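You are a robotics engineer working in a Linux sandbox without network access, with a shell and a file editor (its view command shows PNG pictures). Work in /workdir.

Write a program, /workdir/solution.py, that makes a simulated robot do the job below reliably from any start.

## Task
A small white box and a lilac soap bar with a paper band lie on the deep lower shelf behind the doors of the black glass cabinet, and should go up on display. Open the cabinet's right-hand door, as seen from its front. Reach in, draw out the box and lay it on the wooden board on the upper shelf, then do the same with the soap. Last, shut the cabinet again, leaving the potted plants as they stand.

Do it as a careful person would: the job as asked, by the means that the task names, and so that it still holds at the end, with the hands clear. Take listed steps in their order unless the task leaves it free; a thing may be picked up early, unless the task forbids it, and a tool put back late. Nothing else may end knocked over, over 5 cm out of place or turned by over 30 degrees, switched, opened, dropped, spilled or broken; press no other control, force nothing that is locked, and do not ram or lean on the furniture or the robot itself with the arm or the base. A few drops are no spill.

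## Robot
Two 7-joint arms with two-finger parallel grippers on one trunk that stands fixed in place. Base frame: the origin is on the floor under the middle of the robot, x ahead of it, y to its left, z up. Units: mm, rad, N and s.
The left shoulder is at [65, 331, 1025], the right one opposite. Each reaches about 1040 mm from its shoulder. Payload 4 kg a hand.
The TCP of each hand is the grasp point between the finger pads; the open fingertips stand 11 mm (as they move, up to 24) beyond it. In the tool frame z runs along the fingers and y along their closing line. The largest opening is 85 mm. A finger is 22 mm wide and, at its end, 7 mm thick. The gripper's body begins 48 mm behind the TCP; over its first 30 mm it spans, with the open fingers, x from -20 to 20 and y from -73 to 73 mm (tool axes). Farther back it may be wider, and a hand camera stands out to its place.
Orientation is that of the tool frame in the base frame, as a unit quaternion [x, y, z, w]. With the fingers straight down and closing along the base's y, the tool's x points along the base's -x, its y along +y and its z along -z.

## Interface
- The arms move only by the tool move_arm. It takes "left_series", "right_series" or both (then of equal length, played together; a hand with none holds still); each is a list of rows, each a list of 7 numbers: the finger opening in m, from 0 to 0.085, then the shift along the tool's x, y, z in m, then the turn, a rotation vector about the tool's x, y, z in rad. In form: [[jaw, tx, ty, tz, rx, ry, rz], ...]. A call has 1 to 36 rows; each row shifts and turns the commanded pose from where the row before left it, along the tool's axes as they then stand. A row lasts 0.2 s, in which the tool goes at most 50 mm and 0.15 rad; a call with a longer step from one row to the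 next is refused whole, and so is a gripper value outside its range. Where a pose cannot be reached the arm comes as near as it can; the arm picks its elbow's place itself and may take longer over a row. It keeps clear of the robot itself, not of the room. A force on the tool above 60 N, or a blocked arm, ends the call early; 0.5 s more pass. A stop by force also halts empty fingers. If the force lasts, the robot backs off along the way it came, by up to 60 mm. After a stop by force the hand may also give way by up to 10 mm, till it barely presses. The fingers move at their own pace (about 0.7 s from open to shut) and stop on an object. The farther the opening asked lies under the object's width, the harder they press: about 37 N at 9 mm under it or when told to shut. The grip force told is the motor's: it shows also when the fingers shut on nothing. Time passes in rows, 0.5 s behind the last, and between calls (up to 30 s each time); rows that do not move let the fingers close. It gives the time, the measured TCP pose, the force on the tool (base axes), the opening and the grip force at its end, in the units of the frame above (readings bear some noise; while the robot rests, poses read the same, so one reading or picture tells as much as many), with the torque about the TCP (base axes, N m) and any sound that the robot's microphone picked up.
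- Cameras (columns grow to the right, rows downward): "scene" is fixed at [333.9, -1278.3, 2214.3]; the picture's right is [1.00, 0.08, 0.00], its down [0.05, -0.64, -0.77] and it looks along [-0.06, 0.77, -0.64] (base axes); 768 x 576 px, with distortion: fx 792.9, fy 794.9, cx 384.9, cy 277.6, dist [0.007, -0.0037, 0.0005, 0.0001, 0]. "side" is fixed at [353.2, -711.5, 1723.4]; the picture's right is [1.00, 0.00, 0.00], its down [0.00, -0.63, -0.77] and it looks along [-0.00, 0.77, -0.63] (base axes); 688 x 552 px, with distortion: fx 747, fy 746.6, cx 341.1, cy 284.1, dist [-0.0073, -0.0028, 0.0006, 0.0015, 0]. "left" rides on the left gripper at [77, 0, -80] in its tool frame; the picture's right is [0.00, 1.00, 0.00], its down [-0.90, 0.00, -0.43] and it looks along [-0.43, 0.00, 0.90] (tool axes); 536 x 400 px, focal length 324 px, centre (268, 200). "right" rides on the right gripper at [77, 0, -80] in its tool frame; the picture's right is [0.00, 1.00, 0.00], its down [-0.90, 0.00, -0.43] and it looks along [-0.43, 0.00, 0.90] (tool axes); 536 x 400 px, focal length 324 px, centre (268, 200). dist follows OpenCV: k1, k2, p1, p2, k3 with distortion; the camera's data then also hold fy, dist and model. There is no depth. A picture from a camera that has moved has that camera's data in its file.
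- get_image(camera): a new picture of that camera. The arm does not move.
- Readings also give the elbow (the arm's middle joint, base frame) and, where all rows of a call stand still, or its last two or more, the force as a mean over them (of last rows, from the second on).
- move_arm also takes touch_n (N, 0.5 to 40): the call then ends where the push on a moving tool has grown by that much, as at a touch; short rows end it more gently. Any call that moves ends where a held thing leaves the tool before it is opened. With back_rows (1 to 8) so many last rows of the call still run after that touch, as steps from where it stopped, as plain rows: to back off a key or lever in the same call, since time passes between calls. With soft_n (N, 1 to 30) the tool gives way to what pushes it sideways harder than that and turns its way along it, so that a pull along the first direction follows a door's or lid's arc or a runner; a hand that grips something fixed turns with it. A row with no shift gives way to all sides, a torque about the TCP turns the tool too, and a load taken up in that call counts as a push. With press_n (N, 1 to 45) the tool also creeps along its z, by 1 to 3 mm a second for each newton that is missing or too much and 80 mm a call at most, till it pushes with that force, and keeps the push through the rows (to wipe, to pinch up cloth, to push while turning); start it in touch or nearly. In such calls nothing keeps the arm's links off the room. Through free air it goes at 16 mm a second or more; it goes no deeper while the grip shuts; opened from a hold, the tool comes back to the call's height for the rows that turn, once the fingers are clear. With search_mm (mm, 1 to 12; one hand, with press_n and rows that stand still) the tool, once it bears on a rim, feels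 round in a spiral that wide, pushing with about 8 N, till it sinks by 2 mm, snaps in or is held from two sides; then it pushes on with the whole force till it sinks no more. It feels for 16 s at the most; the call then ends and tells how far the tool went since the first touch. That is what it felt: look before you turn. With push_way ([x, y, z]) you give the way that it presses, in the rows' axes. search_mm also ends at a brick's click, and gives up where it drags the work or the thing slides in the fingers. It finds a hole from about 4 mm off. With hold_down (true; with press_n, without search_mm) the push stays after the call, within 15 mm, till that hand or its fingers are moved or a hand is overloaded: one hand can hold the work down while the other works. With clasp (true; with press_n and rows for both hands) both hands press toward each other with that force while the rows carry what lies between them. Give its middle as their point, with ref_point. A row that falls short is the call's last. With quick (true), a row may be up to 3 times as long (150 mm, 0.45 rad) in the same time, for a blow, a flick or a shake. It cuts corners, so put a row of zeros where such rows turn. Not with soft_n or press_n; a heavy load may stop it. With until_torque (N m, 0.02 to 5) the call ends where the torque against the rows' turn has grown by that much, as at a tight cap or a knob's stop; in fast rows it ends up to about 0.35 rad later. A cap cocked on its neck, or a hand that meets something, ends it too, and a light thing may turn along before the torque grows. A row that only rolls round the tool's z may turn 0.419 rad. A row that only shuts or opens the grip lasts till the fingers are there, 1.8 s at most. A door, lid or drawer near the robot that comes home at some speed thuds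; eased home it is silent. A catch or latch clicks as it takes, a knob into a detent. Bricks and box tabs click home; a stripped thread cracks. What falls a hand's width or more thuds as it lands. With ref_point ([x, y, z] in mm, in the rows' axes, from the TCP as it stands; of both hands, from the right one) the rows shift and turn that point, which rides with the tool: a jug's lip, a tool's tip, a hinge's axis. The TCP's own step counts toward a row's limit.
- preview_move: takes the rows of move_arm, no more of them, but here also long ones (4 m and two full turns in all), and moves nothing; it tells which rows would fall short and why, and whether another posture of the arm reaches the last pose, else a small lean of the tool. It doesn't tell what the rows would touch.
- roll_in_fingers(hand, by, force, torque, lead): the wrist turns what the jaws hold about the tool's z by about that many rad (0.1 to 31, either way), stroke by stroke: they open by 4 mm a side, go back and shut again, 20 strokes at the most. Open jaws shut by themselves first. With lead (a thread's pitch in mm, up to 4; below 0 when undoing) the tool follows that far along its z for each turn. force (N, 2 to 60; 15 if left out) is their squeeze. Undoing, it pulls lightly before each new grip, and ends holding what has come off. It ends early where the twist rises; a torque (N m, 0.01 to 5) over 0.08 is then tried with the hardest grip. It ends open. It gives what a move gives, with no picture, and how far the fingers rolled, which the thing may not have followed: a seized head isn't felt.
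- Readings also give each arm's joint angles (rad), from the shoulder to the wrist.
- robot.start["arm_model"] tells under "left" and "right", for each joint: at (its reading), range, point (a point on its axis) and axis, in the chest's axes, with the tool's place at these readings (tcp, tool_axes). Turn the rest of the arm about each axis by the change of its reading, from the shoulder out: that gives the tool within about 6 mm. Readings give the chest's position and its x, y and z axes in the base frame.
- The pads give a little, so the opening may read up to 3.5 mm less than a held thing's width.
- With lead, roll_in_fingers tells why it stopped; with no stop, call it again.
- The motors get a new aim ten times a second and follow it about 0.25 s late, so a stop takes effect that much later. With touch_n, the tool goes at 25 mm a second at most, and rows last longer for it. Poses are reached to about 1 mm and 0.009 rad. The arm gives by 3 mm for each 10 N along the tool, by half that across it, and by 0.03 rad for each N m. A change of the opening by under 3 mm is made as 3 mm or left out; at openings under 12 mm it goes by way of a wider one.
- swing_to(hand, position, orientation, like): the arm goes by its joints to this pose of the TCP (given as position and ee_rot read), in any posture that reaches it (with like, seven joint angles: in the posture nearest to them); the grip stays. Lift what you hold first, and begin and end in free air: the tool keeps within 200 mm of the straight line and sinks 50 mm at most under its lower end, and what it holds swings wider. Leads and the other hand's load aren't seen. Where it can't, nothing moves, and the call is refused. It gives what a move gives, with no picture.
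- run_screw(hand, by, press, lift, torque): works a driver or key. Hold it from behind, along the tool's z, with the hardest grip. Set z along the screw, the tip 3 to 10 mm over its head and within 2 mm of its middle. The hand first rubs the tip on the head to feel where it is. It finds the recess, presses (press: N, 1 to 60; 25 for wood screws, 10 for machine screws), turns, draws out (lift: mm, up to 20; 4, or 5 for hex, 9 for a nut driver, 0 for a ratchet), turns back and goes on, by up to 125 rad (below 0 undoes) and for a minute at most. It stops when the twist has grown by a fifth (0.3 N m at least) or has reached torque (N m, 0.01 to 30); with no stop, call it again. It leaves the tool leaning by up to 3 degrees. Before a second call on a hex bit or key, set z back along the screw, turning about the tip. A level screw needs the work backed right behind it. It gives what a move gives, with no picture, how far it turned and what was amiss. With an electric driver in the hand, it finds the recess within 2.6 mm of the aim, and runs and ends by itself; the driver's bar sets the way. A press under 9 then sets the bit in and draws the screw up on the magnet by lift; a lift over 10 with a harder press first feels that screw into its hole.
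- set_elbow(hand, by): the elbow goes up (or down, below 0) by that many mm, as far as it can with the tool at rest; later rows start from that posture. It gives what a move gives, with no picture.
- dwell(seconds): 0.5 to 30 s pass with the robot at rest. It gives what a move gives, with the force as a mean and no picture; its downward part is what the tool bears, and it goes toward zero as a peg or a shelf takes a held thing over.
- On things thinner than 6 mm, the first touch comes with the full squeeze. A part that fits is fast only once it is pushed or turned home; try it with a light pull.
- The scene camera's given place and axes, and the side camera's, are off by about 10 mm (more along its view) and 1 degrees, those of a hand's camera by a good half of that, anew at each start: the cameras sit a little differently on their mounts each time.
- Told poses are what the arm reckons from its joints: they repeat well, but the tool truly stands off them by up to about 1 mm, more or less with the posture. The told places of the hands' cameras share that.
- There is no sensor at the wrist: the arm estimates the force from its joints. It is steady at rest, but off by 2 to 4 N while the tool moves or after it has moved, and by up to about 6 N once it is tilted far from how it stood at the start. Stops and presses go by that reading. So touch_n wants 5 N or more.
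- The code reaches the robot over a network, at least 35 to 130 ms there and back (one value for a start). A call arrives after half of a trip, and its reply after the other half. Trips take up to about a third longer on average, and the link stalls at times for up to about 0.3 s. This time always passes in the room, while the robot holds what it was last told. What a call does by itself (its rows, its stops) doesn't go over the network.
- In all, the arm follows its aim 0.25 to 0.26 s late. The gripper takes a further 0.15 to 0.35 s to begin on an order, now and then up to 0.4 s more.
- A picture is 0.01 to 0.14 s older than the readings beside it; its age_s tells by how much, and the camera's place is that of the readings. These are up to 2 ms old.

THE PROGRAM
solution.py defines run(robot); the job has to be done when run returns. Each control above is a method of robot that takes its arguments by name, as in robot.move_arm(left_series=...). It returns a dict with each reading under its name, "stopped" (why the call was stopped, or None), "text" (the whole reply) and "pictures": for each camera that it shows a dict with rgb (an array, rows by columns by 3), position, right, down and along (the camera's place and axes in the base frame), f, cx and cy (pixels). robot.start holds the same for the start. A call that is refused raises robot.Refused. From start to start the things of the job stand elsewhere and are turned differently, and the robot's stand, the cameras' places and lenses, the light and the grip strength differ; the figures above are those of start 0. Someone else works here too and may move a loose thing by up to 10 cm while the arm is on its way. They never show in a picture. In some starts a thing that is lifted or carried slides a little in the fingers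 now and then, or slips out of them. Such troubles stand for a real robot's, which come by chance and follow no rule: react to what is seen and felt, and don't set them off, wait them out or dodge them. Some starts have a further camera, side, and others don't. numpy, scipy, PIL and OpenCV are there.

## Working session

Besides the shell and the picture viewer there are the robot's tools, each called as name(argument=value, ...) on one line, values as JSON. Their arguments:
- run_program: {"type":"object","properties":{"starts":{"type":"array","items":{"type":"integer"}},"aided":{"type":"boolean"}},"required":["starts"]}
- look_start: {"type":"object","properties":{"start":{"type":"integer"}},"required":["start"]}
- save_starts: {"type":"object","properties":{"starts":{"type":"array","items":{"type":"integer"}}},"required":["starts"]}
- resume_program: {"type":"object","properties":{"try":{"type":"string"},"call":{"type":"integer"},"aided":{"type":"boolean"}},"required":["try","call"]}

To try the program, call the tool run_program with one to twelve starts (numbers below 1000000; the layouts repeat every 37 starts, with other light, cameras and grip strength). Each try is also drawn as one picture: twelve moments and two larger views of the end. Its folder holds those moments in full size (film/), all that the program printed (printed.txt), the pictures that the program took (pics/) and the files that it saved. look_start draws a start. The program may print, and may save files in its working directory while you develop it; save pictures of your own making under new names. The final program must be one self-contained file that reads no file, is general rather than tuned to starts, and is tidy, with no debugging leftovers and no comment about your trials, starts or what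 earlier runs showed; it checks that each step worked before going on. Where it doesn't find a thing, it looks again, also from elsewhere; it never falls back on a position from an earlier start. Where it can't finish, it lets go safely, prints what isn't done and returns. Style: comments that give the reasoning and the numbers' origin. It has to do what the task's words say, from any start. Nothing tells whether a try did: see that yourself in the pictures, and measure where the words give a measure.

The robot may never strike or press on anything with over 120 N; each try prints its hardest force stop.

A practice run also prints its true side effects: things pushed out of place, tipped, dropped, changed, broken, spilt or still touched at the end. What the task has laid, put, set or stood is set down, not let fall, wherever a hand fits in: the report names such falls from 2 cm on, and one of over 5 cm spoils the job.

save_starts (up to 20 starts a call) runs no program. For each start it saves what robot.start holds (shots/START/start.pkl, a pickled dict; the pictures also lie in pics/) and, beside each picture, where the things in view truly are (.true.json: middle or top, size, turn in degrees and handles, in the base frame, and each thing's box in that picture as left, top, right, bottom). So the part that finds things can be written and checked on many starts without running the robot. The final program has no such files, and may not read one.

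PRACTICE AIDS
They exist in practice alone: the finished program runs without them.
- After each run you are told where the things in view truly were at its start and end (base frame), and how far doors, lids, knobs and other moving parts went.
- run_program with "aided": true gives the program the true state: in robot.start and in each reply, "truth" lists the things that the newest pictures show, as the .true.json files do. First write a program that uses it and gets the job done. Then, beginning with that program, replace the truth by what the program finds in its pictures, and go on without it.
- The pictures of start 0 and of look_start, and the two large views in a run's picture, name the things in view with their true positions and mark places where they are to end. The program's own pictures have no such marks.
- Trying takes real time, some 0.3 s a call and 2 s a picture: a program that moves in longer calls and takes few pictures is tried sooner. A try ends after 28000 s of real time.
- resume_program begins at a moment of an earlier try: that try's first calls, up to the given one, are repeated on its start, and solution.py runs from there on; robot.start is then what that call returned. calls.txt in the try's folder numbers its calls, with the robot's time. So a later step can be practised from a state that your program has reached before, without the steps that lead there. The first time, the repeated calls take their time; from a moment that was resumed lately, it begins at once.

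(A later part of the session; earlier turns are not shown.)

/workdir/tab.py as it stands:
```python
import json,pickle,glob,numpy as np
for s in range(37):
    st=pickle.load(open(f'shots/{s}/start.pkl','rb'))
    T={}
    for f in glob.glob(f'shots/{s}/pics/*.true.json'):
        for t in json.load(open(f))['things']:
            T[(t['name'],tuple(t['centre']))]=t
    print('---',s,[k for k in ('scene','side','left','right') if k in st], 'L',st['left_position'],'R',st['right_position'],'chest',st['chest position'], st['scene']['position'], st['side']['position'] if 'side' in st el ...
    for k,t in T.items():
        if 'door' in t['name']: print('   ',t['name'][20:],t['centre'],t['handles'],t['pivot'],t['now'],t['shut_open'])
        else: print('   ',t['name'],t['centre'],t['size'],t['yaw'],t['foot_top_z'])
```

```bash
cd /workdir; sed -i "s/if k in st\]/if k in st['pictures']]/; s/st\['scene'\]/st['pictures']['scene']/; s/st\['side'\]\['position'\] if 'side' in st/st['pictures']['side']['position'] if 'side' in st['pictures']/" tab.py; python3 tab.py > tab.txt; head -c 29000 tab.txt
```

```text
--- 0 ['scene', 'side', 'left', 'right'] L [374.0, 335.3, 1218.6] R [331.8, -177.6, 1218.4] chest [-0.0, -0.0, 1024.7] [  333.9 -1278.3  2214.3] [ 353.2 -711.5 1723.4]
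    near door [479.0, 2.0, 1047.0] [[443.0, 158.0, 1058.0]] [473.0, -166.0, 743.0] 0.0 [0.0, 105.0]
    tape refill box [740.0, 34.0, 756.0] [100.0, 40.0, 26.0] 128.0 [743.0, 769.0]
    serving board [732.0, -39.0, 1056.0] [220.0, 140.0, 14.0] 128.0 [1049.0, 1063.0]
    lavender soap [754.0, -78.0, 756.0] [75.0, 50.0, 26.0] 87.0 [743.0, 769.0]
    far door [479.0, 338.0, 1047.0] [[443.0, 182.0, 1058.0]] [473.0, 506.0, 743.0] 0.0 [0.0, 105.0]
    tiny pilea [585.0, 306.0, 1100.0] [83.0, 63.0, 103.0] -45.0 [1049.0, 1151.0]
    tiny fern [611.0, 426.0, 1107.0] [63.0, 71.0, 117.0] 160.0 [1049.0, 1165.0]
    tiny fern [680.0, 180.0, 1105.0] [60.0, 61.0, 114.0] -43.0 [1049.0, 1162.0]
--- 1 ['scene', 'side', 'left', 'right'] L [218.6, 305.6, 1256.2] R [372.0, 53.4, 1219.2] chest [-0.1, -0.1, 1024.7] [1026.5 -542.5 1952.7] [1071.6 -883.7 1342.7]
    near door [549.0, 340.0, 1047.0] [[414.0, 425.0, 1058.0]] [664.0, 217.0, 743.0] 0.0 [0.0, 105.0]
    tape refill box [721.0, 585.0, 756.0] [100.0, 40.0, 26.0] -163.0 [743.0, 769.0]
    serving board [766.0, 504.0, 1056.0] [220.0, 140.0, 14.0] 113.0 [1049.0, 1063.0]
    lavender soap [789.0, 483.0, 756.0] [75.0, 50.0, 26.0] 116.0 [743.0, 769.0]
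    far door [312.0, 577.0, 1047.0] [[397.0, 442.0, 1058.0]] [189.0, 692.0, 743.0] 0.0 [0.0, 105.0]
    tiny pilea [454.0, 648.0, 1100.0] [83.0, 63.0, 103.0] 0.0 [1049.0, 1151.0]
--- 2 ['scene', 'side', 'left', 'right'] L [303.5, 222.9, 1218.7] R [370.2, -64.5, 1218.5] chest [-0.1, -0.1, 1024.9] [  336.3 -1356.   1958. ] [ 159.6  704.3 1744.3]
    near door [529.0, 152.0, 1047.0] [[493.0, 308.0, 1058.0]] [523.0, -16.0, 743.0] 0.0 [0.0, 105.0]
    tape refill box [764.0, 200.0, 756.0] [100.0, 40.0, 26.0] 0.0 [743.0, 769.0]
    serving board [676.0, 115.0, 1056.0] [220.0, 140.0, 14.0] -156.0 [1049.0, 1063.0]
    lavender soap [781.0, 79.0, 756.0] [75.0, 50.0, 26.0] -172.0 [743.0, 769.0]
    far door [529.0, 488.0, 1047.0] [[493.0, 332.0, 1058.0]] [523.0, 656.0, 743.0] 0.0 [0.0, 105.0]
    tiny fern [710.0, 330.0, 1105.0] [60.0, 61.0, 114.0] -43.0 [1049.0, 1162.0]
--- 3 ['scene', 'side', 'left', 'right'] L [417.3, 193.2, 1218.8] R [347.4, -143.9, 1251.7] chest [0.1, -0.0, 1024.7] [  497.  -1039.5  1849.2] [  14.5   40.7 1942.8]
    near door [479.0, 2.0, 1047.0] [[443.0, 158.0, 1058.0]] [473.0, -166.0, 743.0] 0.0 [0.0, 105.0]
    tape refill box [734.0, 50.0, 756.0] [100.0, 40.0, 26.0] 0.0 [743.0, 769.0]
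    serving board [633.0, -41.0, 1056.0] [220.0, 140.0, 14.0] -55.0 [1049.0, 1063.0]
    lavender soap [727.0, -41.0, 756.0] [75.0, 50.0, 26.0] 172.0 [743.0, 769.0]
    far door [479.0, 338.0, 1047.0] [[443.0, 182.0, 1058.0]] [473.0, 506.0, 743.0] 0.0 [0.0, 105.0]
    tiny pilea [584.0, 306.0, 1100.0] [83.0, 63.0, 103.0] -45.0 [1049.0, 1151.0]
    tiny fern [679.0, 180.0, 1105.0] [60.0, 61.0, 114.0] -43.0 [1049.0, 1162.0]
    tiny fern [610.0, 426.0, 1107.0] [63.0, 71.0, 117.0] 160.0 [1049.0, 1165.0]
    golden monstera [470.0, 186.0, 1741.0] [747.0, 408.0, 638.0] 0.0 [1423.0, 2060.0]
--- 4 ['scene', 'side', 'left', 'right'] L [302.0, 224.1, 1218.6] R [459.1, -20.1, 1217.3] chest [0.1, -0.1, 1024.7] [  506.1 -1185.9  1384.4] [  55.   -81.6 1929.2]
    near door [529.0, 152.0, 1047.0] [[493.0, 308.0, 1058.0]] [523.0, -16.0, 743.0] 0.0 [0.0, 105.0]
    tape refill box [755.0, 214.0, 756.0] [100.0, 40.0, 26.0] 158.0 [743.0, 769.0]
    serving board [764.0, 125.0, 1056.0] [220.0, 140.0, 14.0] -94.0 [1049.0, 1063.0]
    lavender soap [770.0, 114.0, 756.0] [75.0, 50.0, 26.0] -90.0 [743.0, 769.0]
    far door [529.0, 488.0, 1047.0] [[493.0, 332.0, 1058.0]] [523.0, 656.0, 743.0] 0.0 [0.0, 105.0]
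    tiny pilea [633.0, 456.0, 1100.0] [83.0, 63.0, 103.0] -45.0 [1049.0, 1151.0]
--- 5 ['scene', 'side', 'left', 'right'] L [373.9, 335.4, 1218.7] R [326.5, -188.2, 1219.1] chest [-0.1, 0.0, 1024.7] [  55.3  -17.8 1985.1] [  85.1 -829.4 2044.2]
    near door [529.0, -48.0, 1047.0] [[493.0, 108.0, 1058.0]] [523.0, -216.0, 743.0] 0.0 [0.0, 105.0]
    tape refill box [784.0, 19.0, 756.0] [100.0, 40.0, 26.0] -50.0 [743.0, 769.0]
    serving board [739.0, -56.0, 1056.0] [220.0, 140.0, 14.0] -146.0 [1049.0, 1063.0]
    lavender soap [785.0, -100.0, 756.0] [75.0, 50.0, 26.0] 73.0 [743.0, 769.0]
    far door [529.0, 288.0, 1047.0] [[493.0, 132.0, 1058.0]] [523.0, 456.0, 743.0] 0.0 [0.0, 105.0]
    tiny pilea [657.0, 256.0, 1100.0] [83.0, 63.0, 103.0] -45.0 [1049.0, 1151.0]
    tiny fern [683.0, 376.0, 1107.0] [63.0, 71.0, 117.0] 160.0 [1049.0, 1165.0]
--- 6 ['scene', 'side', 'left', 'right'] L [373.8, 335.1, 1129.5] R [277.9, -365.8, 1254.5] chest [0.0, -0.1, 1024.8] [-583.7 -983.4 1414.5] [-235.  -857.7 1979.9]
    near door [429.0, -248.0, 1047.0] [[393.0, -92.0, 1058.0]] [423.0, -416.0, 743.0] 0.0 [0.0, 105.0]
    tape refill box [703.0, -193.0, 756.0] [100.0, 40.0, 26.0] -40.0 [743.0, 769.0]
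    serving board [568.0, -306.0, 1056.0] [220.0, 140.0, 14.0] -2.0 [1049.0, 1063.0]
    lavender soap [685.0, -329.0, 756.0] [75.0, 50.0, 26.0] -105.0 [743.0, 769.0]
    tiny fern [545.0, 176.0, 1107.0] [63.0, 71.0, 117.0] 160.0 [1049.0, 1165.0]
    far door [429.0, 88.0, 1047.0] [[393.0, -68.0, 1058.0]] [423.0, 256.0, 743.0] 0.0 [0.0, 105.0]
    tiny pilea [519.0, 56.0, 1100.0] [83.0, 63.0, 103.0] -45.0 [1049.0, 1151.0]
    tiny succulent [559.0, 177.0, 778.0] [73.0, 67.0, 72.0] 7.0 [743.0, 814.0]
--- 7 ['scene', 'side', 'left', 'right'] L [324.1, 191.5, 1218.6] R [342.2, -154.6, 1246.3] chest [0.1, -0.1, 1024.9] [ 735.5 -613.8 1658.5] [  939.1 -1105.2  2190.6]
    near door [549.0, 128.0, 1047.0] [[414.0, 213.0, 1058.0]] [664.0, 5.0, 743.0] 0.0 [0.0, 105.0]
    tape refill box [702.0, 367.0, 756.0] [100.0, 40.0, 26.0] 23.0 [743.0, 769.0]
    serving board [727.0, 157.0, 1056.0] [220.0, 140.0, 14.0] 47.0 [1049.0, 1063.0]
    lavender soap [769.0, 300.0, 756.0] [75.0, 50.0, 26.0] 70.0 [743.0, 769.0]
    far door [312.0, 365.0, 1047.0] [[397.0, 230.0, 1058.0]] [189.0, 480.0, 743.0] 0.0 [0.0, 105.0]
    tiny pilea [396.0, 404.0, 1100.0] [83.0, 63.0, 103.0] 0.0 [1049.0, 1151.0]
    tiny fern [553.0, 382.0, 1105.0] [60.0, 61.0, 114.0] 2.0 [1049.0, 1162.0]
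    tiny fern [329.0, 508.0, 1107.0] [63.0, 71.0, 117.0] -155.0 [1049.0, 1165.0]
--- 8 ['scene', 'side', 'left', 'right'] L [348.9, 300.1, 1218.7] R [371.7, -54.7, 1218.3] chest [-0.1, -0.1, 1024.8] [  180.8 -1143.6  1520. ] [   -3.1 -2077.4  1426.4]
    near door [529.0, 152.0, 1047.0] [[493.0, 308.0, 1058.0]] [523.0, -16.0, 743.0] 0.0 [0.0, 105.0]
    tape refill box [814.0, 197.0, 756.0] [100.0, 40.0, 26.0] -92.0 [743.0, 769.0]
    serving board [767.0, 144.0, 1056.0] [220.0, 140.0, 14.0] 158.0 [1049.0, 1063.0]
    lavender soap [829.0, 80.0, 756.0] [75.0, 50.0, 26.0] -160.0 [743.0, 769.0]
    far door [529.0, 488.0, 1047.0] [[493.0, 332.0, 1058.0]] [523.0, 656.0, 743.0] 0.0 [0.0, 105.0]
    tiny pilea [698.0, 456.0, 1100.0] [83.0, 63.0, 103.0] -45.0 [1049.0, 1151.0]
--- 9 ['scene', 'side', 'left', 'right'] L [364.2, 257.0, 450.3] R [358.5, -113.3, 1246.6] chest [0.0, 0.1, 1024.9] [1088.5 -667.  1824.4] [  893.5 -1320.6  1845.1]
    near door [514.0, 163.0, 1047.0] [[378.0, 248.0, 1058.0]] [629.0, 40.0, 743.0] 0.0 [0.0, 105.0]
    tape refill box [679.0, 387.0, 756.0] [100.0, 40.0, 26.0] -72.0 [743.0, 769.0]
    serving board [670.0, 306.0, 1056.0] [220.0, 140.0, 14.0] 127.0 [1049.0, 1063.0]
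    lavender soap [784.0, 322.0, 756.0] [75.0, 50.0, 26.0] 4.0 [743.0, 769.0]
    tiny pothos [501.0, 400.0, 795.0] [66.0, 69.0, 105.0] 96.0 [743.0, 847.0]
--- 10 ['scene', 'side', 'left', 'right'] L [364.8, 91.2, 1218.7] R [315.0, -205.7, 1244.3] chest [0.1, 0.0, 1024.9] [  22.  -844.2 1508.1] [  235.3 -1609.8  1870.7]
    near door [579.0, -98.0, 1047.0] [[543.0, 58.0, 1058.0]] [573.0, -266.0, 743.0] 0.0 [0.0, 105.0]
    tape refill box [842.0, -50.0, 756.0] [100.0, 40.0, 26.0] 0.0 [743.0, 769.0]
    serving board [818.0, -109.0, 1056.0] [220.0, 140.0, 14.0] 16.0 [1049.0, 1063.0]
    lavender soap [809.0, -135.0, 756.0] [75.0, 50.0, 26.0] -150.0 [743.0, 769.0]
    far door [579.0, 238.0, 1047.0] [[543.0, 82.0, 1058.0]] [573.0, 406.0, 743.0] 0.0 [0.0, 105.0]
    tiny pilea [692.0, 206.0, 1100.0] [83.0, 63.0, 103.0] -45.0 [1049.0, 1151.0]
    tiny fern [787.0, 80.0, 1105.0] [60.0, 61.0, 114.0] -43.0 [1049.0, 1162.0]
--- 11 ['scene', 'side', 'left', 'right'] L [374.0, 335.5, 1219.0] R [318.0, -201.7, 1219.1] chest [0.0, -0.0, 1024.8] [  65.3  -73.1 1965.9] [ 152.8 -857.9 2009.2]
    near door [529.0, -48.0, 1047.0] [[493.0, 108.0, 1058.0]] [523.0, -216.0, 743.0] 0.0 [0.0, 105.0]
    tape refill box [775.0, 9.0, 756.0] [100.0, 40.0, 26.0] 103.0 [743.0, 769.0]
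    serving board [666.0, -85.0, 1056.0] [220.0, 140.0, 14.0] -40.0 [1049.0, 1063.0]
    lavender soap [748.0, -116.0, 756.0] [75.0, 50.0, 26.0] -32.0 [743.0, 769.0]
    far door [529.0, 288.0, 1047.0] [[493.0, 132.0, 1058.0]] [523.0, 456.0, 743.0] 0.0 [0.0, 105.0]
    tiny pilea [642.0, 256.0, 1100.0] [83.0, 63.0, 103.0] -45.0 [1049.0, 1151.0]
    tiny fern [668.0, 376.0, 1107.0] [63.0, 71.0, 117.0] 160.0 [1049.0, 1165.0]
    tiny fern [737.0, 130.0, 1105.0] [60.0, 61.0, 114.0] -43.0 [1049.0, 1162.0]
--- 12 ['scene', 'side', 'left', 'right'] L [355.3, 124.1, 1218.7] R [310.9, -212.4, 1240.9] chest [-0.2, -0.1, 1024.9] [  461.  -1168.2  1732.3] [  511.3 -1926.8  2213.7]
    near door [529.0, -48.0, 1047.0] [[493.0, 108.0, 1058.0]] [523.0, -216.0, 743.0] 0.0 [0.0, 105.0]
    tape refill box [775.0, -7.0, 756.0] [100.0, 40.0, 26.0] 149.0 [743.0, 769.0]
    serving board [637.0, -104.0, 1056.0] [220.0, 140.0, 14.0] 86.0 [1049.0, 1063.0]
    lavender soap [760.0, -122.0, 756.0] [75.0, 50.0, 26.0] 48.0 [743.0, 769.0]
    far door [529.0, 288.0, 1047.0] [[493.0, 132.0, 1058.0]] [523.0, 456.0, 743.0] 0.0 [0.0, 105.0]
    tiny pilea [653.0, 256.0, 1100.0] [83.0, 63.0, 103.0] -45.0 [1049.0, 1151.0]
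    tiny fern [748.0, 130.0, 1105.0] [60.0, 61.0, 114.0] -43.0 [1049.0, 1162.0]
    tiny fern [679.0, 376.0, 1107.0] [63.0, 71.0, 117.0] 160.0 [1049.0, 1165.0]
--- 13 ['scene', 'side', 'left', 'right'] L [442.0, 129.8, 1218.8] R [312.1, -208.8, 1239.9] chest [-0.0, 0.2, 1024.6] [ 240.6 -731.9 1759.5] [   96.  -1254.7  2277.9]
    near door [529.0, -48.0, 1047.0] [[493.0, 108.0, 1058.0]] [523.0, -216.0, 743.0] 0.0 [0.0, 105.0]
    tape refill box [821.0, 5.0, 756.0] [100.0, 40.0, 26.0] 82.0 [743.0, 769.0]
    serving board [782.0, -49.0, 1056.0] [220.0, 140.0, 14.0] 179.0 [1049.0, 1063.0]
    lavender soap [844.0, -106.0, 756.0] [75.0, 50.0, 26.0] 45.0 [743.0, 769.0]
    far door [529.0, 288.0, 1047.0] [[493.0, 132.0, 1058.0]] [523.0, 456.0, 743.0] 0.0 [0.0, 105.0]
    tiny pilea [651.0, 256.0, 1100.0] [83.0, 63.0, 103.0] -45.0 [1049.0, 1151.0]
    tiny fern [677.0, 376.0, 1107.0] [63.0, 71.0, 117.0] 160.0 [1049.0, 1165.0]
--- 14 ['scene', 'side', 'left', 'right'] L [748.5, 159.6, 450.0] R [356.7, -118.9, 1250.8] chest [0.2, 0.0, 1024.7] [ 514.5 -641.8 1607.2] [   74.3 -1120.6  2132.9]
    near door [549.0, 128.0, 1047.0] [[414.0, 213.0, 1058.0]] [664.0, 5.0, 743.0] 0.0 [0.0, 105.0]
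    tape refill box [696.0, 358.0, 756.0] [100.0, 40.0, 26.0] -91.0 [743.0, 769.0]
    serving board [701.0, 169.0, 1056.0] [220.0, 140.0, 14.0] -128.0 [1049.0, 1063.0]
    lavender soap [789.0, 297.0, 756.0] [75.0, 50.0, 26.0] -88.0 [743.0, 769.0]
    tiny pothos [510.0, 338.0, 795.0] [66.0, 69.0, 105.0] 96.0 [743.0, 847.0]
    stool [840.0, -263.0, 223.0] [337.0, 337.0, 453.0] 55.0 [-4.0, 449.0]
--- 15 ['scene', 'side', 'left', 'right'] L [371.9, 58.0, 1218.5] R [324.5, -189.8, 1218.6] chest [-0.1, -0.1, 1024.9] [  10.1 -811.5 1538.8] [ -337.6 -1350.4  1927.1]
    near door [579.0, -98.0, 1047.0] [[543.0, 58.0, 1058.0]] [573.0, -266.0, 743.0] 0.0 [0.0, 105.0]
    tape refill box [790.0, -53.0, 756.0] [100.0, 40.0, 26.0] 1.0 [743.0, 769.0]
    serving board [800.0, -111.0, 1056.0] [220.0, 140.0, 14.0] 152.0 [1049.0, 1063.0]
    lavender soap [800.0, -124.0, 756.0] [75.0, 50.0, 26.0] 18.0 [743.0, 769.0]
    far door [579.0, 238.0, 1047.0] [[543.0, 82.0, 1058.0]] [573.0, 406.0, 743.0] 0.0 [0.0, 105.0]
    tiny pilea [663.0, 206.0, 1100.0] [83.0, 63.0, 103.0] -45.0 [1049.0, 1151.0]
    tiny fern [758.0, 80.0, 1105.0] [60.0, 61.0, 114.0] -43.0 [1049.0, 1162.0]
    tiny fern [689.0, 326.0, 1107.0] [63.0, 71.0, 117.0] 160.0 [1049.0, 1165.0]
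--- 16 ['scene', 'side', 'left', 'right'] L [335.1, 427.7, 1218.6] R [372.8, 51.2, 1219.2] chest [-0.1, 0.0, 1024.6] [ 984.8 -210.7 1753.2] [1362.6 -582.5 2283.6]
    near door [549.0, 340.0, 1047.0] [[414.0, 425.0, 1058.0]] [664.0, 217.0, 743.0] 0.0 [0.0, 105.0]
    tape refill box [697.0, 555.0, 756.0] [100.0, 40.0, 26.0] 45.0 [743.0, 769.0]
    serving board [818.0, 477.0, 1056.0] [220.0, 140.0, 14.0] 49.0 [1049.0, 1063.0]
    lavender soap [806.0, 503.0, 756.0] [75.0, 50.0, 26.0] -12.0 [743.0, 769.0]
    far door [312.0, 577.0, 1047.0] [[397.0, 442.0, 1058.0]] [189.0, 692.0, 743.0] 0.0 [0.0, 105.0]
    tiny pilea [409.0, 630.0, 1100.0] [83.0, 63.0, 103.0] 0.0 [1049.0, 1151.0]
    tiny fern [566.0, 608.0, 1105.0] [60.0, 61.0, 114.0] 2.0 [1049.0, 1162.0]
--- 17 ['scene', 'side', 'left', 'right'] L [354.8, 124.5, 1218.3] R [349.0, -139.5, 1218.7] chest [0.1, -0.1, 1024.9] [  292.3 -1172.4  1667.7] [  215.8 -1954.8  2105.6]
    near door [529.0, -48.0, 1047.0] [[493.0, 108.0, 1058.0]] [523.0, -216.0, 743.0] 0.0 [0.0, 105.0]
    tape refill box [794.0, -6.0, 756.0] [100.0, 40.0, 26.0] -166.0 [743.0, 769.0]
    serving board [727.0, -99.0, 1056.0] [220.0, 140.0, 14.0] 26.0 [1049.0, 1063.0]
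    lavender soap [759.0, -116.0, 756.0] [75.0, 50.0, 26.0] -71.0 [743.0, 769.0]
    far door [529.0, 288.0, 1047.0] [[493.0, 132.0, 1058.0]] [523.0, 456.0, 743.0] 0.0 [0.0, 105.0]
    tiny pilea [635.0, 256.0, 1100.0] [83.0, 63.0, 103.0] -45.0 [1049.0, 1151.0]
    tiny fern [730.0, 130.0, 1105.0] [60.0, 61.0, 114.0] -43.0 [1049.0, 1162.0]
    tiny fern [662.0, 376.0, 1107.0] [63.0, 71.0, 117.0] 160.0 [1049.0, 1165.0]
--- 18 ['scene', 'side', 'left', 'right'] L [373.7, 334.8, 1218.5] R [350.4, -135.3, 1218.0] chest [-0.0, 0.1, 1024.8] [  471.5 -1253.   1391.6] [-157.1   98.6 2292. ]
    near door [479.0, 2.0, 1047.0] [[443.0, 158.0, 1058.0]] [473.0, -166.0, 743.0] 0.0 [0.0, 105.0]
    tape refill box [705.0, 39.0, 756.0] [100.0, 40.0, 26.0] -5.0 [743.0, 769.0]
    serving board [726.0, -31.0, 1056.0] [220.0, 140.0, 14.0] -103.0 [1049.0, 1063.0]
    lavender soap [670.0, -76.0, 756.0] [75.0, 50.0, 26.0] -126.0 [743.0, 769.0]
    far door [479.0, 338.0, 1047.0] [[443.0, 182.0, 1058.0]] [473.0, 506.0, 743.0] 0.0 [0.0, 105.0]
    tiny pilea [577.0, 306.0, 1100.0] [83.0, 63.0, 103.0] -45.0 [1049.0, 1151.0]
    tiny fern [604.0, 426.0, 1107.0] [63.0, 71.0, 117.0] 160.0 [1049.0, 1165.0]
    tiny fern [672.0, 180.0, 1105.0] [60.0, 61.0, 114.0] -43.0 [1049.0, 1162.0]
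--- 19 ['scene', 'side', 'left', 'right'] L [363.5, 258.3, 450.4] R [361.6, -102.9, 1218.4] chest [0.1, -0.2, 1024.7] [1073.3 -450.  1451.7] [ 491.  -759.8 1430.8]
    near door [514.0, 163.0, 1047.0] [[378.0, 248.0, 1058.0]] [629.0, 40.0, 743.0] 0.0 [0.0, 105.0]
    tape refill box [670.0, 404.0, 756.0] [100.0, 40.0, 26.0] -91.0 [743.0, 769.0]
    serving board [631.0, 201.0, 1056.0] [220.0, 140.0, 14.0] -55.0 [1049.0, 1063.0]
    lavender soap [762.0, 333.0, 756.0] [75.0, 50.0, 26.0] 63.0 [743.0, 769.0]
    tiny pothos [495.0, 422.0, 795.0] [66.0, 69.0, 105.0] 96.0 [743.0, 847.0]
--- 20 ['scene', 'side', 'left', 'right'] L [616.9, 192.1, 450.1] R [358.0, -115.3, 1218.4] chest [0.1, -0.1, 1024.7] [1081.5 -786.3 1748.6] [  775.6 -1264.7  1996.4]
    near door [549.0, 128.0, 1047.0] [[414.0, 213.0, 1058.0]] [664.0, 5.0, 743.0] 0.0 [0.0, 105.0]
    tape refill box [689.0, 362.0, 756.0] [100.0, 40.0, 26.0] -21.0 [743.0, 769.0]
    serving board [679.0, 185.0, 1056.0] [220.0, 140.0, 14.0] 114.0 [1049.0, 1063.0]
    lavender soap [807.0, 293.0, 756.0] [75.0, 50.0, 26.0] 55.0 [743.0, 769.0]
    tiny pothos [516.0, 345.0, 795.0] [66.0, 69.0, 105.0] 96.0 [743.0, 847.0]
--- 21 ['scene', 'side', 'left', 'right'] L [373.9, 335.8, 1129.2] R [337.3, -166.9, 1246.0] chest [-0.1, 0.0, 1025.0] [  222.7 -1132.7  1747.4] [   92.2 -1898.9  2201. ]
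    near door [529.0, -48.0, 1047.0] [[493.0, 108.0, 1058.0]] [523.0, -216.0, 743.0] 0.0 [0.0, 105.0]
    tape refill box [805.0, -9.0, 756.0] [100.0, 40.0, 26.0] -47.0 [743.0, 769.0]
    serving board [777.0, -41.0, 1056.0] [220.0, 140.0, 14.0] 171.0 [1049.0, 1063.0]
    lavender soap [773.0, -110.0, 756.0] [75.0, 50.0, 26.0] 0.0 [743.0, 769.0]
    far door [529.0, 288.0, 1047.0] [[493.0, 132.0, 1058.0]] [523.0, 456.0, 743.0] 0.0 [0.0, 105.0]
    tiny pilea [624.0, 256.0, 1100.0] [83.0, 63.0, 103.0] -45.0 [1049.0, 1151.0]
    tiny fern [650.0, 376.0, 1107.0] [63.0, 71.0, 117.0] 160.0 [1049.0, 1165.0]
    tiny fern [719.0, 130.0, 1105.0] [60.0, 61.0, 114.0] -43.0 [1049.0, 1162.0]
--- 22 ['scene', 'side', 'left', 'right'] L [323.4, 191.5, 1252.6] R [349.1, -141.1, 1218.5] chest [0.2, -0.0, 1024.8] [ 911.8 -700.1 1380.1] [ 908.9 -581.6 2092.3]
    near door [549.0, 128.0, 1047.0] [[414.0, 213.0, 1058.0]] [664.0, 5.0, 743.0] 0.0 [0.0, 105.0]
    tape refill box [709.0, 331.0, 756.0] [100.0, 40.0, 26.0] -136.0 [743.0, 769.0]
    serving board [690.0, 192.0, 1056.0] [220.0, 140.0, 14.0] -36.0 [1049.0, 1063.0]
    lavender soap [790.0, 296.0, 756.0] [75.0, 50.0, 26.0] 68.0 [743.0, 769.0]
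    far door [312.0, 365.0, 1047.0] [[397.0, 230.0, 1058.0]] [189.0, 480.0, 743.0] 0.0 [0.0, 105.0]
    tiny pilea [454.0, 436.0, 1100.0] [83.0, 63.0, 103.0] 0.0 [1049.0, 1151.0]
    tiny fern [389.0, 541.0, 1107.0] [63.0, 71.0, 117.0] -155.0 [1049.0, 1165.0]
    tiny fern [612.0, 414.0, 1105.0] [60.0, 61.0, 114.0] 2.0 [1049.0, 1162.0]
--- 23 ['scene', 'side', 'left', 'right'] L [252.1, 384.5, 1250.4] R [375.6, 28.1, 1219.1] chest [0.1, -0.0, 1024.7] [ 955.8 -504.8 2032.2] [  692.  -1122.3  2059.1]
    near door [549.0, 340.0, 1047.0] [[414.0, 425.0, 1058.0]] [664.0, 217.0, 743.0] 0.0 [0.0, 105.0]
    tape refill box [738.0, 590.0, 756.0] [100.0, 40.0, 26.0] -122.0 [743.0, 769.0]
    serving board [743.0, 557.0, 1056.0] [220.0, 140.0, 14.0] -138.0 [1049.0, 1063.0]
    lavender soap [800.0, 524.0, 756.0] [75.0, 50.0, 26.0] 110.0 [743.0, 769.0]
    far door [312.0, 577.0, 1047.0] [[397.0, 442.0, 1058.0]] [189.0, 692.0, 743.0] 0.0 [0.0, 105.0]
    tiny pilea [424.0, 645.0, 1100.0] [83.0, 63.0, 103.0] 0.0 [1049.0, 1151.0]
    tiny fern [358.0, 748.0, 1107.0] [63.0, 71.0, 117.0] -155.0 [1049.0, 1165.0]
    tiny fern [581.0, 623.0, 1105.0] [60.0, 61.0, 114.0] 2.0 [1049.0, 1162.0]
--- 24 ['scene', 'side', 'left', 'right'] L [363.9, 258.6, 1129.2] R [365.5, -88.7, 1218.5] chest [-0.1, 0.1, 1024.8] [ 726.9 -656.2 1562.9] [ 1056.6 -1676.6  2205. ]
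    near door [549.0, 199.0, 1047.0] [[414.0, 284.0, 1058.0]] [664.0, 76.0, 743.0] 0.0 [0.0, 105.0]
    tape refill box [732.0, 462.0, 756.0] [100.0, 40.0, 26.0] -156.0 [743.0, 769.0]
    serving board [745.0, 276.0, 1056.0] [220.0, 140.0, 14.0] -121.0 [1049.0, 1063.0]
    lavender soap [791.0, 381.0, 756.0] [75.0, 50.0, 26.0] -133.0 [743.0, 769.0]
    far door [312.0, 436.0, 1047.0] [[397.0, 300.0, 1058.0]] [189.0, 551.0, 743.0] 0.0 [0.0, 105.0]
    tiny pilea [430.0, 509.0, 1100.0] [83.0, 63.0, 103.0] 0.0 [1049.0, 1151.0]
    tiny fern [587.0, 487.0, 1105.0] [60.0, 61.0, 114.0] 2.0 [1049.0, 1162.0]
    tiny fern [364.0, 613.0, 1107.0] [63.0, 71.0, 117.0] -155.0 [1049.0, 1165.0]
    tiny pothos [533.0, 432.0, 795.0] [66.0, 69.0, 105.0] 96.0 [743.0, 847.0]
--- 25 ['scene', 'side', 'left', 'right'] L [364.0, 257.3, 1129.0] R [366.0, -88.0, 1218.6] chest [-0.1, 0.1, 1024.8] [1041.1 -460.3 1537. ] [ 447.3 -688.8 1536.5]
    near door [549.0, 199.0, 1047.0] [[414.0, 284.0, 1058.0]] [664.0, 76.0, 743.0] 0.0 [0.0, 105.0]
    tape refill box [721.0, 447.0, 756.0] [100.0, 40.0, 26.0] 115.0 [743.0, 769.0]
    serving board [753.0, 332.0, 1056.0] [220.0, 140.0, 14.0] 173.0 [1049.0, 1063.0]
    lavender soap [778.0, 353.0, 756.0] [75.0, 50.0, 26.0] -35.0 [743.0, 769.0]
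    far door [312.0, 436.0, 1047.0] [[397.0, 300.0, 1058.0]] [189.0, 551.0, 743.0] 0.0 [0.0, 105.0]
    tiny pilea [455.0, 534.0, 1100.0] [83.0, 63.0, 103.0] 0.0 [1049.0, 1151.0]
    tiny fern [612.0, 512.0, 1105.0] [60.0, 61.0, 114.0] 2.0 [1049.0, 1162.0]
    tiny fern [390.0, 639.0, 1107.0] [63.0, 71.0, 117.0] -155.0 [1049.0, 1165.0]
    tiny pothos [559.0, 458.0, 795.0] [66.0, 69.0, 105.0] 96.0 [743.0, 847.0]
--- 26 ['scene', 'side', 'left', 'right'] L [485.0, 226.9, 450.1] R [350.0, -136.4, 1243.7] chest [0.1, -0.1, 1024.8] [ 484.6 -604.9 1654.9] [ 958.8 -999.9 2208.7]
    near door [549.0, 128.0, 1047.0] [[414.0, 213.0, 1058.0]] [664.0, 5.0, 743.0] 0.0 [0.0, 105.0]
    tape refill box [727.0, 380.0, 756.0] [100.0, 40.0, 26.0] 114.0 [743.0, 769.0]
    serving board [651.0, 243.0, 1056.0] [220.0, 140.0, 14.0] -161.0 [1049.0, 1063.0]
    lavender soap [801.0, 301.0, 756.0] [75.0, 50.0, 26.0] -139.0 [743.0, 769.0]
    tiny pothos [517.0, 345.0, 795.0] [66.0, 69.0, 105.0] 96.0 [743.0, 847.0]
    tiny fern [494.0, 499.0, 799.0] [66.0, 60.0, 113.0] -4.0 [743.0, 855.0]
--- 27 ['scene', 'side', 'left', 'right'] L [340.5, 309.4, 1219.1] R [372.8, -48.2, 1218.7] chest [0.1, -0.2, 1024.9] [1207.2 -601.2 1834.2] [ 464.8 -570.  1691.5]
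    near door [549.0, 199.0, 1047.0] [[414.0, 284.0, 1058.0]] [664.0, 76.0, 743.0] 0.0 [0.0, 105.0]
    tape refill box [703.0, 401.0, 756.0] [100.0, 40.0, 26.0] 177.0 [743.0, 769.0]
    serving board [716.0, 363.0, 1056.0] [220.0, 140.0, 14.0] 72.0 [1049.0, 1063.0]
    lavender soap [794.0, 329.0, 756.0] [75.0, 50.0, 26.0] 118.0 [743.0, 769.0]
    far door [312.0, 436.0, 1047.0] [[397.0, 300.0, 1058.0]] [189.0, 551.0, 743.0] 0.0 [0.0, 105.0]
    tiny pilea [429.0, 508.0, 1100.0] [83.0, 63.0, 103.0] 0.0 [1049.0, 1151.0]
    tiny fern [586.0, 486.0, 1105.0] [60.0, 61.0, 114.0] 2.0 [1049.0, 1162.0]
    tiny fern [363.0, 612.0, 1107.0] [63.0, 71.0, 117.0] -155.0 [1049.0, 1165.0]
    golden monstera [413.0, 322.0, 1741.0] [747.0, 408.0, 638.0] 45.0 [1423.0, 2060.0]
--- 28 ['scene', 'side', 'left', 'right'] L [485.2, 226.7, 450.2] R [356.1, -119.9, 1218.4] chest [0.0, 0.0, 1024.7] [ 826.3 -471.4 1655. ] [  702.8 -1059.9  2216.3]
    near door [549.0, 128.0, 1047.0] [[414.0, 213.0, 1058.0]] [664.0, 5.0, 743.0] 0.0 [0.0, 105.0]
    tape refill box [683.0, 329.0, 756.0] [100.0, 40.0, 26.0] 7.0 [743.0, 769.0]
    serving board [658.0, 208.0, 1056.0] [220.0, 140.0, 14.0] 29.0 [1049.0, 1063.0]
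    lavender soap [796.0, 260.0, 756.0] [75.0, 50.0, 26.0] -122.0 [743.0, 769.0]
    tiny pothos [545.0, 373.0, 795.0] [66.0, 69.0, 105.0] 96.0 [743.0, 847.0]
    tiny fern [522.0, 527.0, 799.0] [66.0, 60.0, 113.0] -4.0 [743.0, 855.0]
--- 29 ['scene', 'side', 'left', 'right'] L [748.3, 159.4, 450.0] R [354.8, -124.2, 1218.5] chest [-0.1, -0.1, 1024.7] [  738.9 -1021.5  1658.8] [ 1340.  -1098.1  1879.1]
    near door [549.0, 128.0, 1047.0] [[414.0, 213.0, 1058.0]] [664.0, 5.0, 743.0] 0.0 [0.0, 105.0]
    tape refill box [718.0, 372.0, 756.0] [100.0, 40.0, 26.0] 112.0 [743.0, 769.0]
    serving board [694.0, 203.0, 1056.0] [220.0, 140.0, 14.0] 107.0 [1049.0, 1063.0]
    lavender soap [813.0, 311.0, 756.0] [75.0, 50.0, 26.0] 149.0 [743.0, 769.0]
    tiny pothos [525.0, 353.0, 795.0] [66.0, 69.0, 105.0] 96.0 [743.0, 847.0]
    stool [840.0, -263.0, 223.0] [337.0, 337.0, 453.0] 55.0 [-4.0, 449.0]
--- 30 ['scene', 'side', 'left', 'right'] L [748.4, 159.7, 449.9] R [364.2, -93.3, 1218.7] chest [0.1, 0.1, 1025.0] [ 183.9 -107.4 1863.1] [ 777.7 -465.5 1698.3]
    near door [549.0, 128.0, 1047.0] [[414.0, 213.0, 1058.0]] [664.0, 5.0, 743.0] 0.0 [0.0, 105.0]
    tape refill box [709.0, 356.0, 756.0] [100.0, 40.0, 26.0] 45.0 [743.0, 769.0]
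    serving board [720.0, 263.0, 1056.0] [220.0, 140.0, 14.0] 59.0 [1049.0, 1063.0]
    lavender soap [793.0, 296.0, 756.0] [75.0, 50.0, 26.0] 99.0 [743.0, 769.0]
    tiny pothos [526.0, 355.0, 795.0] [66.0, 69.0, 105.0] 96.0 [743.0, 847.0]
    stool [840.0, -263.0, 223.0] [337.0, 337.0, 453.0] 55.0 [-4.0, 449.0]
--- 31 ['scene', 'side', 'left', 'right'] L [369.9, 68.5, 1218.4] R [299.0, -227.7, 1219.1] chest [0.1, -0.1, 1024.8] [-125.5 -985.2 1844.7] [ 616.4 -877.5 1636.5]
    near door [579.0, -98.0, 1047.0] [[543.0, 58.0, 1058.0]] [573.0, -266.0, 743.0] 0.0 [0.0, 105.0]
    tape refill box [850.0, -50.0, 756.0] [100.0, 40.0, 26.0] 0.0 [743.0, 769.0]
    serving board [838.0, -139.0, 1056.0] [220.0, 140.0, 14.0] -68.0 [1049.0, 1063.0]
    lavender soap [828.0, -135.0, 756.0] [75.0, 50.0, 26.0] 127.0 [743.0, 769.0]
    far door [579.0, 238.0, 1047.0] [[543.0, 82.0, 1058.0]] [573.0, 406.0, 743.0] 0.0 [0.0, 105.0]
    tiny pilea [700.0, 206.0, 1100.0] [83.0, 63.0, 103.0] -45.0 [1049.0, 1151.0]
    tiny fern [795.0, 80.0, 1105.0] [60.0, 61.0, 114.0] -43.0 [1049.0, 1162.0]
--- 32 ['scene', 'side', 'left', 'right'] L [296.7, 231.0, 1251.7] R [456.7, -46.7, 1218.9] chest [-0.1, -0.0, 1024.7] [ 1472.1 -1500.5  2117.9] [1013.3 -601.9 1275.8]
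    near door [549.0, 199.0, 1047.0] [[414.0, 284.0, 1058.0]] [664.0, 76.0, 743.0] 0.0 [0.0, 105.0]
    tape refill box [694.0, 411.0, 756.0] [100.0, 40.0, 26.0] 45.0 [743.0, 769.0]
    serving board [767.0, 314.0, 1056.0] [220.0, 140.0, 14.0] -125.0 [1049.0, 1063.0]
    lavender soap [772.0, 351.0, 756.0] [75.0, 50.0, 26.0] 142.0 [743.0, 769.0]
    far door [312.0, 436.0, 1047.0] [[397.0, 300.0, 1058.0]] [189.0, 551.0, 743.0] 0.0 [0.0, 105.0]
    tiny pilea [406.0, 486.0, 1100.0] [83.0, 63.0, 103.0] 0.0 [1049.0, 1151.0]
    tiny fern [564.0, 464.0, 1105.0] [60.0, 61.0, 114.0] 2.0 [1049.0, 1162.0]
    tiny fern [340.0, 589.0, 1107.0] [63.0, 71.0, 117.0] -155.0 [1049.0, 1165.0]
--- 33 ['scene', 'side', 'left', 'right'] L [748.9, 158.5, 450.6] R [362.4, -100.5, 1218.5] chest [-0.0, 0.2, 1024.7] [1108.9 -633.3 1846.6] [ 156.5 -587.5 1603.7]
    near door [549.0, 128.0, 1047.0] [[414.0, 213.0, 1058.0]] [664.0, 5.0, 743.0] 0.0 [0.0, 105.0]
    tape refill box [692.0, 367.0, 756.0] [100.0, 40.0, 26.0] 120.0 [743.0, 769.0]
    serving board [697.0, 234.0, 1056.0] [220.0, 140.0, 14.0] 144.0 [1049.0, 1063.0]
    lavender soap [764.0, 259.0, 756.0] [75.0, 50.0, 26.0] -152.0 [743.0, 769.0]
    tiny pothos [522.0, 350.0, 795.0] [66.0, 69.0, 105.0] 96.0 [743.0, 847.0]
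    stool [840.0, -263.0, 223.0] [337.0, 337.0, 453.0] 55.0 [-4.0, 449.0]
--- 34 ['scene', 'side', 'left', 'right'] L [376.0, -11.0, 1218.9] R [313.9, -443.5, 1218.0] chest [0.1, 0.1, 1024.8] [  335.3 -1185.8  1943.7] [-310.4 -835.6 1943.3]
    near door [529.0, -248.0, 1047.0] [[493.0, -92.0, 1058.0]] [523.0, -416.0, 743.0] 0.0 [0.0, 105.0]
    tape refill box [823.0, -201.0, 756.0] [100.0, 40.0, 26.0] -110.0 [743.0, 769.0]
    serving board [768.0, -259.0, 1056.0] [220.0, 140.0, 14.0] 154.0 [1049.0, 1063.0]
    lavender soap [793.0, -328.0, 756.0] [75.0, 50.0, 26.0] -15.0 [743.0, 769.0]
    far door [529.0, 88.0, 1047.0] [[493.0, -68.0, 1058.0]] [523.0, 256.0, 743.0] 0.0 [0.0, 105.0]
    tiny pilea [613.0, 56.0, 1100.0] [83.0, 63.0, 103.0] -45.0 [1049.0, 1151.0]
    tiny fern [640.0, 176.0, 1107.0] [63.0, 71.0, 117.0] 160.0 [1049.0, 1165.0]
    tiny fern [708.0, -70.0, 1105.0] [60.0, 61.0, 114.0] -43.0 [1049.0, 1162.0]
--- 35 ['scene', 'side', 'left', 'right'] L [371.4, 59.7, 1218.8] R [353.4, -294.4, 1218.7] chest [-0.0, -0.1, 1024.9] [  275.6 -1385.7  2218.9] [-332.3 -699.4 1951.2]
    near door [579.0, -98.0, 1047.0] [[543.0, 58.0, 1058.0]] [573.0, -266.0, 743.0] 0.0 [0.0, 105.0]
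    tape refill box [874.0, -53.0, 756.0] [100.0, 40.0, 26.0] -27.0 [743.0, 769.0]
    serving board [835.0, -147.0, 1056.0] [220.0, 140.0, 14.0] -95.0 [1049.0, 1063.0]
    lavender soap [872.0, -168.0, 756.0] [75.0, 50.0, 26.0] -4.0 [743.0, 769.0]
    far door [579.0, 238.0, 1047.0] [[543.0, 82.0, 1058.0]] [573.0, 406.0, 743.0] 0.0 [0.0, 105.0]
    tiny pilea [703.0, 206.0, 1100.0] [83.0, 63.0, 103.0] -45.0 [1049.0, 1151.0]
    tiny fern [798.0, 80.0, 1105.0] [60.0, 61.0, 114.0] -43.0 [1049.0, 1162.0]
--- 36 ['scene', 'side', 'left', 'right'] L [374.0, 335.2, 1218.7] R [312.6, -444.0, 1218.7] chest [-0.2, -0.0, 1024.8] [-122.7 -887.3 1381.6] [-581.6 -339.2 1386.6]
    near door [429.0, -248.0, 1047.0] [[393.0, -92.0, 1058.0]] [423.0, -416.0, 743.0] 0.0 [0.0, 105.0]
    tape refill box [716.0, -200.0, 756.0] [100.0, 40.0, 26.0] 0.0 [743.0, 769.0]
    serving board [643.0, -222.0, 1056.0] [220.0, 140.0, 14.0] 3.0 [1049.0, 1063.0]
    lavender soap [698.0, -283.0, 756.0] [75.0, 50.0, 26.0] 43.0 [743.0, 769.0]
    tiny fern [592.0, 176.0, 1107.0] [63.0, 71.0, 117.0] 160.0 [1049.0, 1165.0]
    far door [429.0, 88.0, 1047.0] [[393.0, -68.0, 1058.0]] [423.0, 256.0, 743.0] 0.0 [0.0, 105.0]
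    tiny pilea [566.0, 56.0, 1100.0] [83.0, 63.0, 103.0] -45.0 [1049.0, 1151.0]
```

```bash
cd /workdir; cat > mont.py <<'E'
import sys,numpy as np
from PIL import Image, ImageDraw
def mont(files,out,cols=4,w=480,labels=None):
    ims=[]
    for i,f in enumerate(files):
        im=Image.open(f).convert('RGB') if isinstance(f,str) else Image.fromarray(f)
        im=im.resize((w,int(w*0.75)),Image.LANCZOS)
        d=ImageDraw.Draw(im); d.text((3,3),str(labels[i] if labels else (f if isinstance(f,str) else i))[-40:],fill=(255,255,0))
        ims.append(im)
    h=ims[0].size[1]; rows=(len(ims)+cols-1)//cols
    M=Image.new('RGB',(cols*w,rows*h))
    for i,im in enumerate(ims): M.paste(im,((i%cols)*w,(i//cols)*h))
    M.save(out)
if __name__=='__main__':
    mont(sys.argv[4:],sys.argv[1],int(sys.argv[2]),int(sys.argv[3]))
E
mkdir -p tmp; python3 mont.py tmp/m1.png 4 480 $(for s in 1 3 4 5 6 7 9 14 30 32 34 36; do echo shots/$s/pics/000_scene.png; done); python3 mont.py tmp/m2.png 4 480 $(for s in 1 3 4 5 6 7 9 14 30 32 34 36; do echo shots/$s/pics/000_right.png; done)
```

```text
(no output)
```

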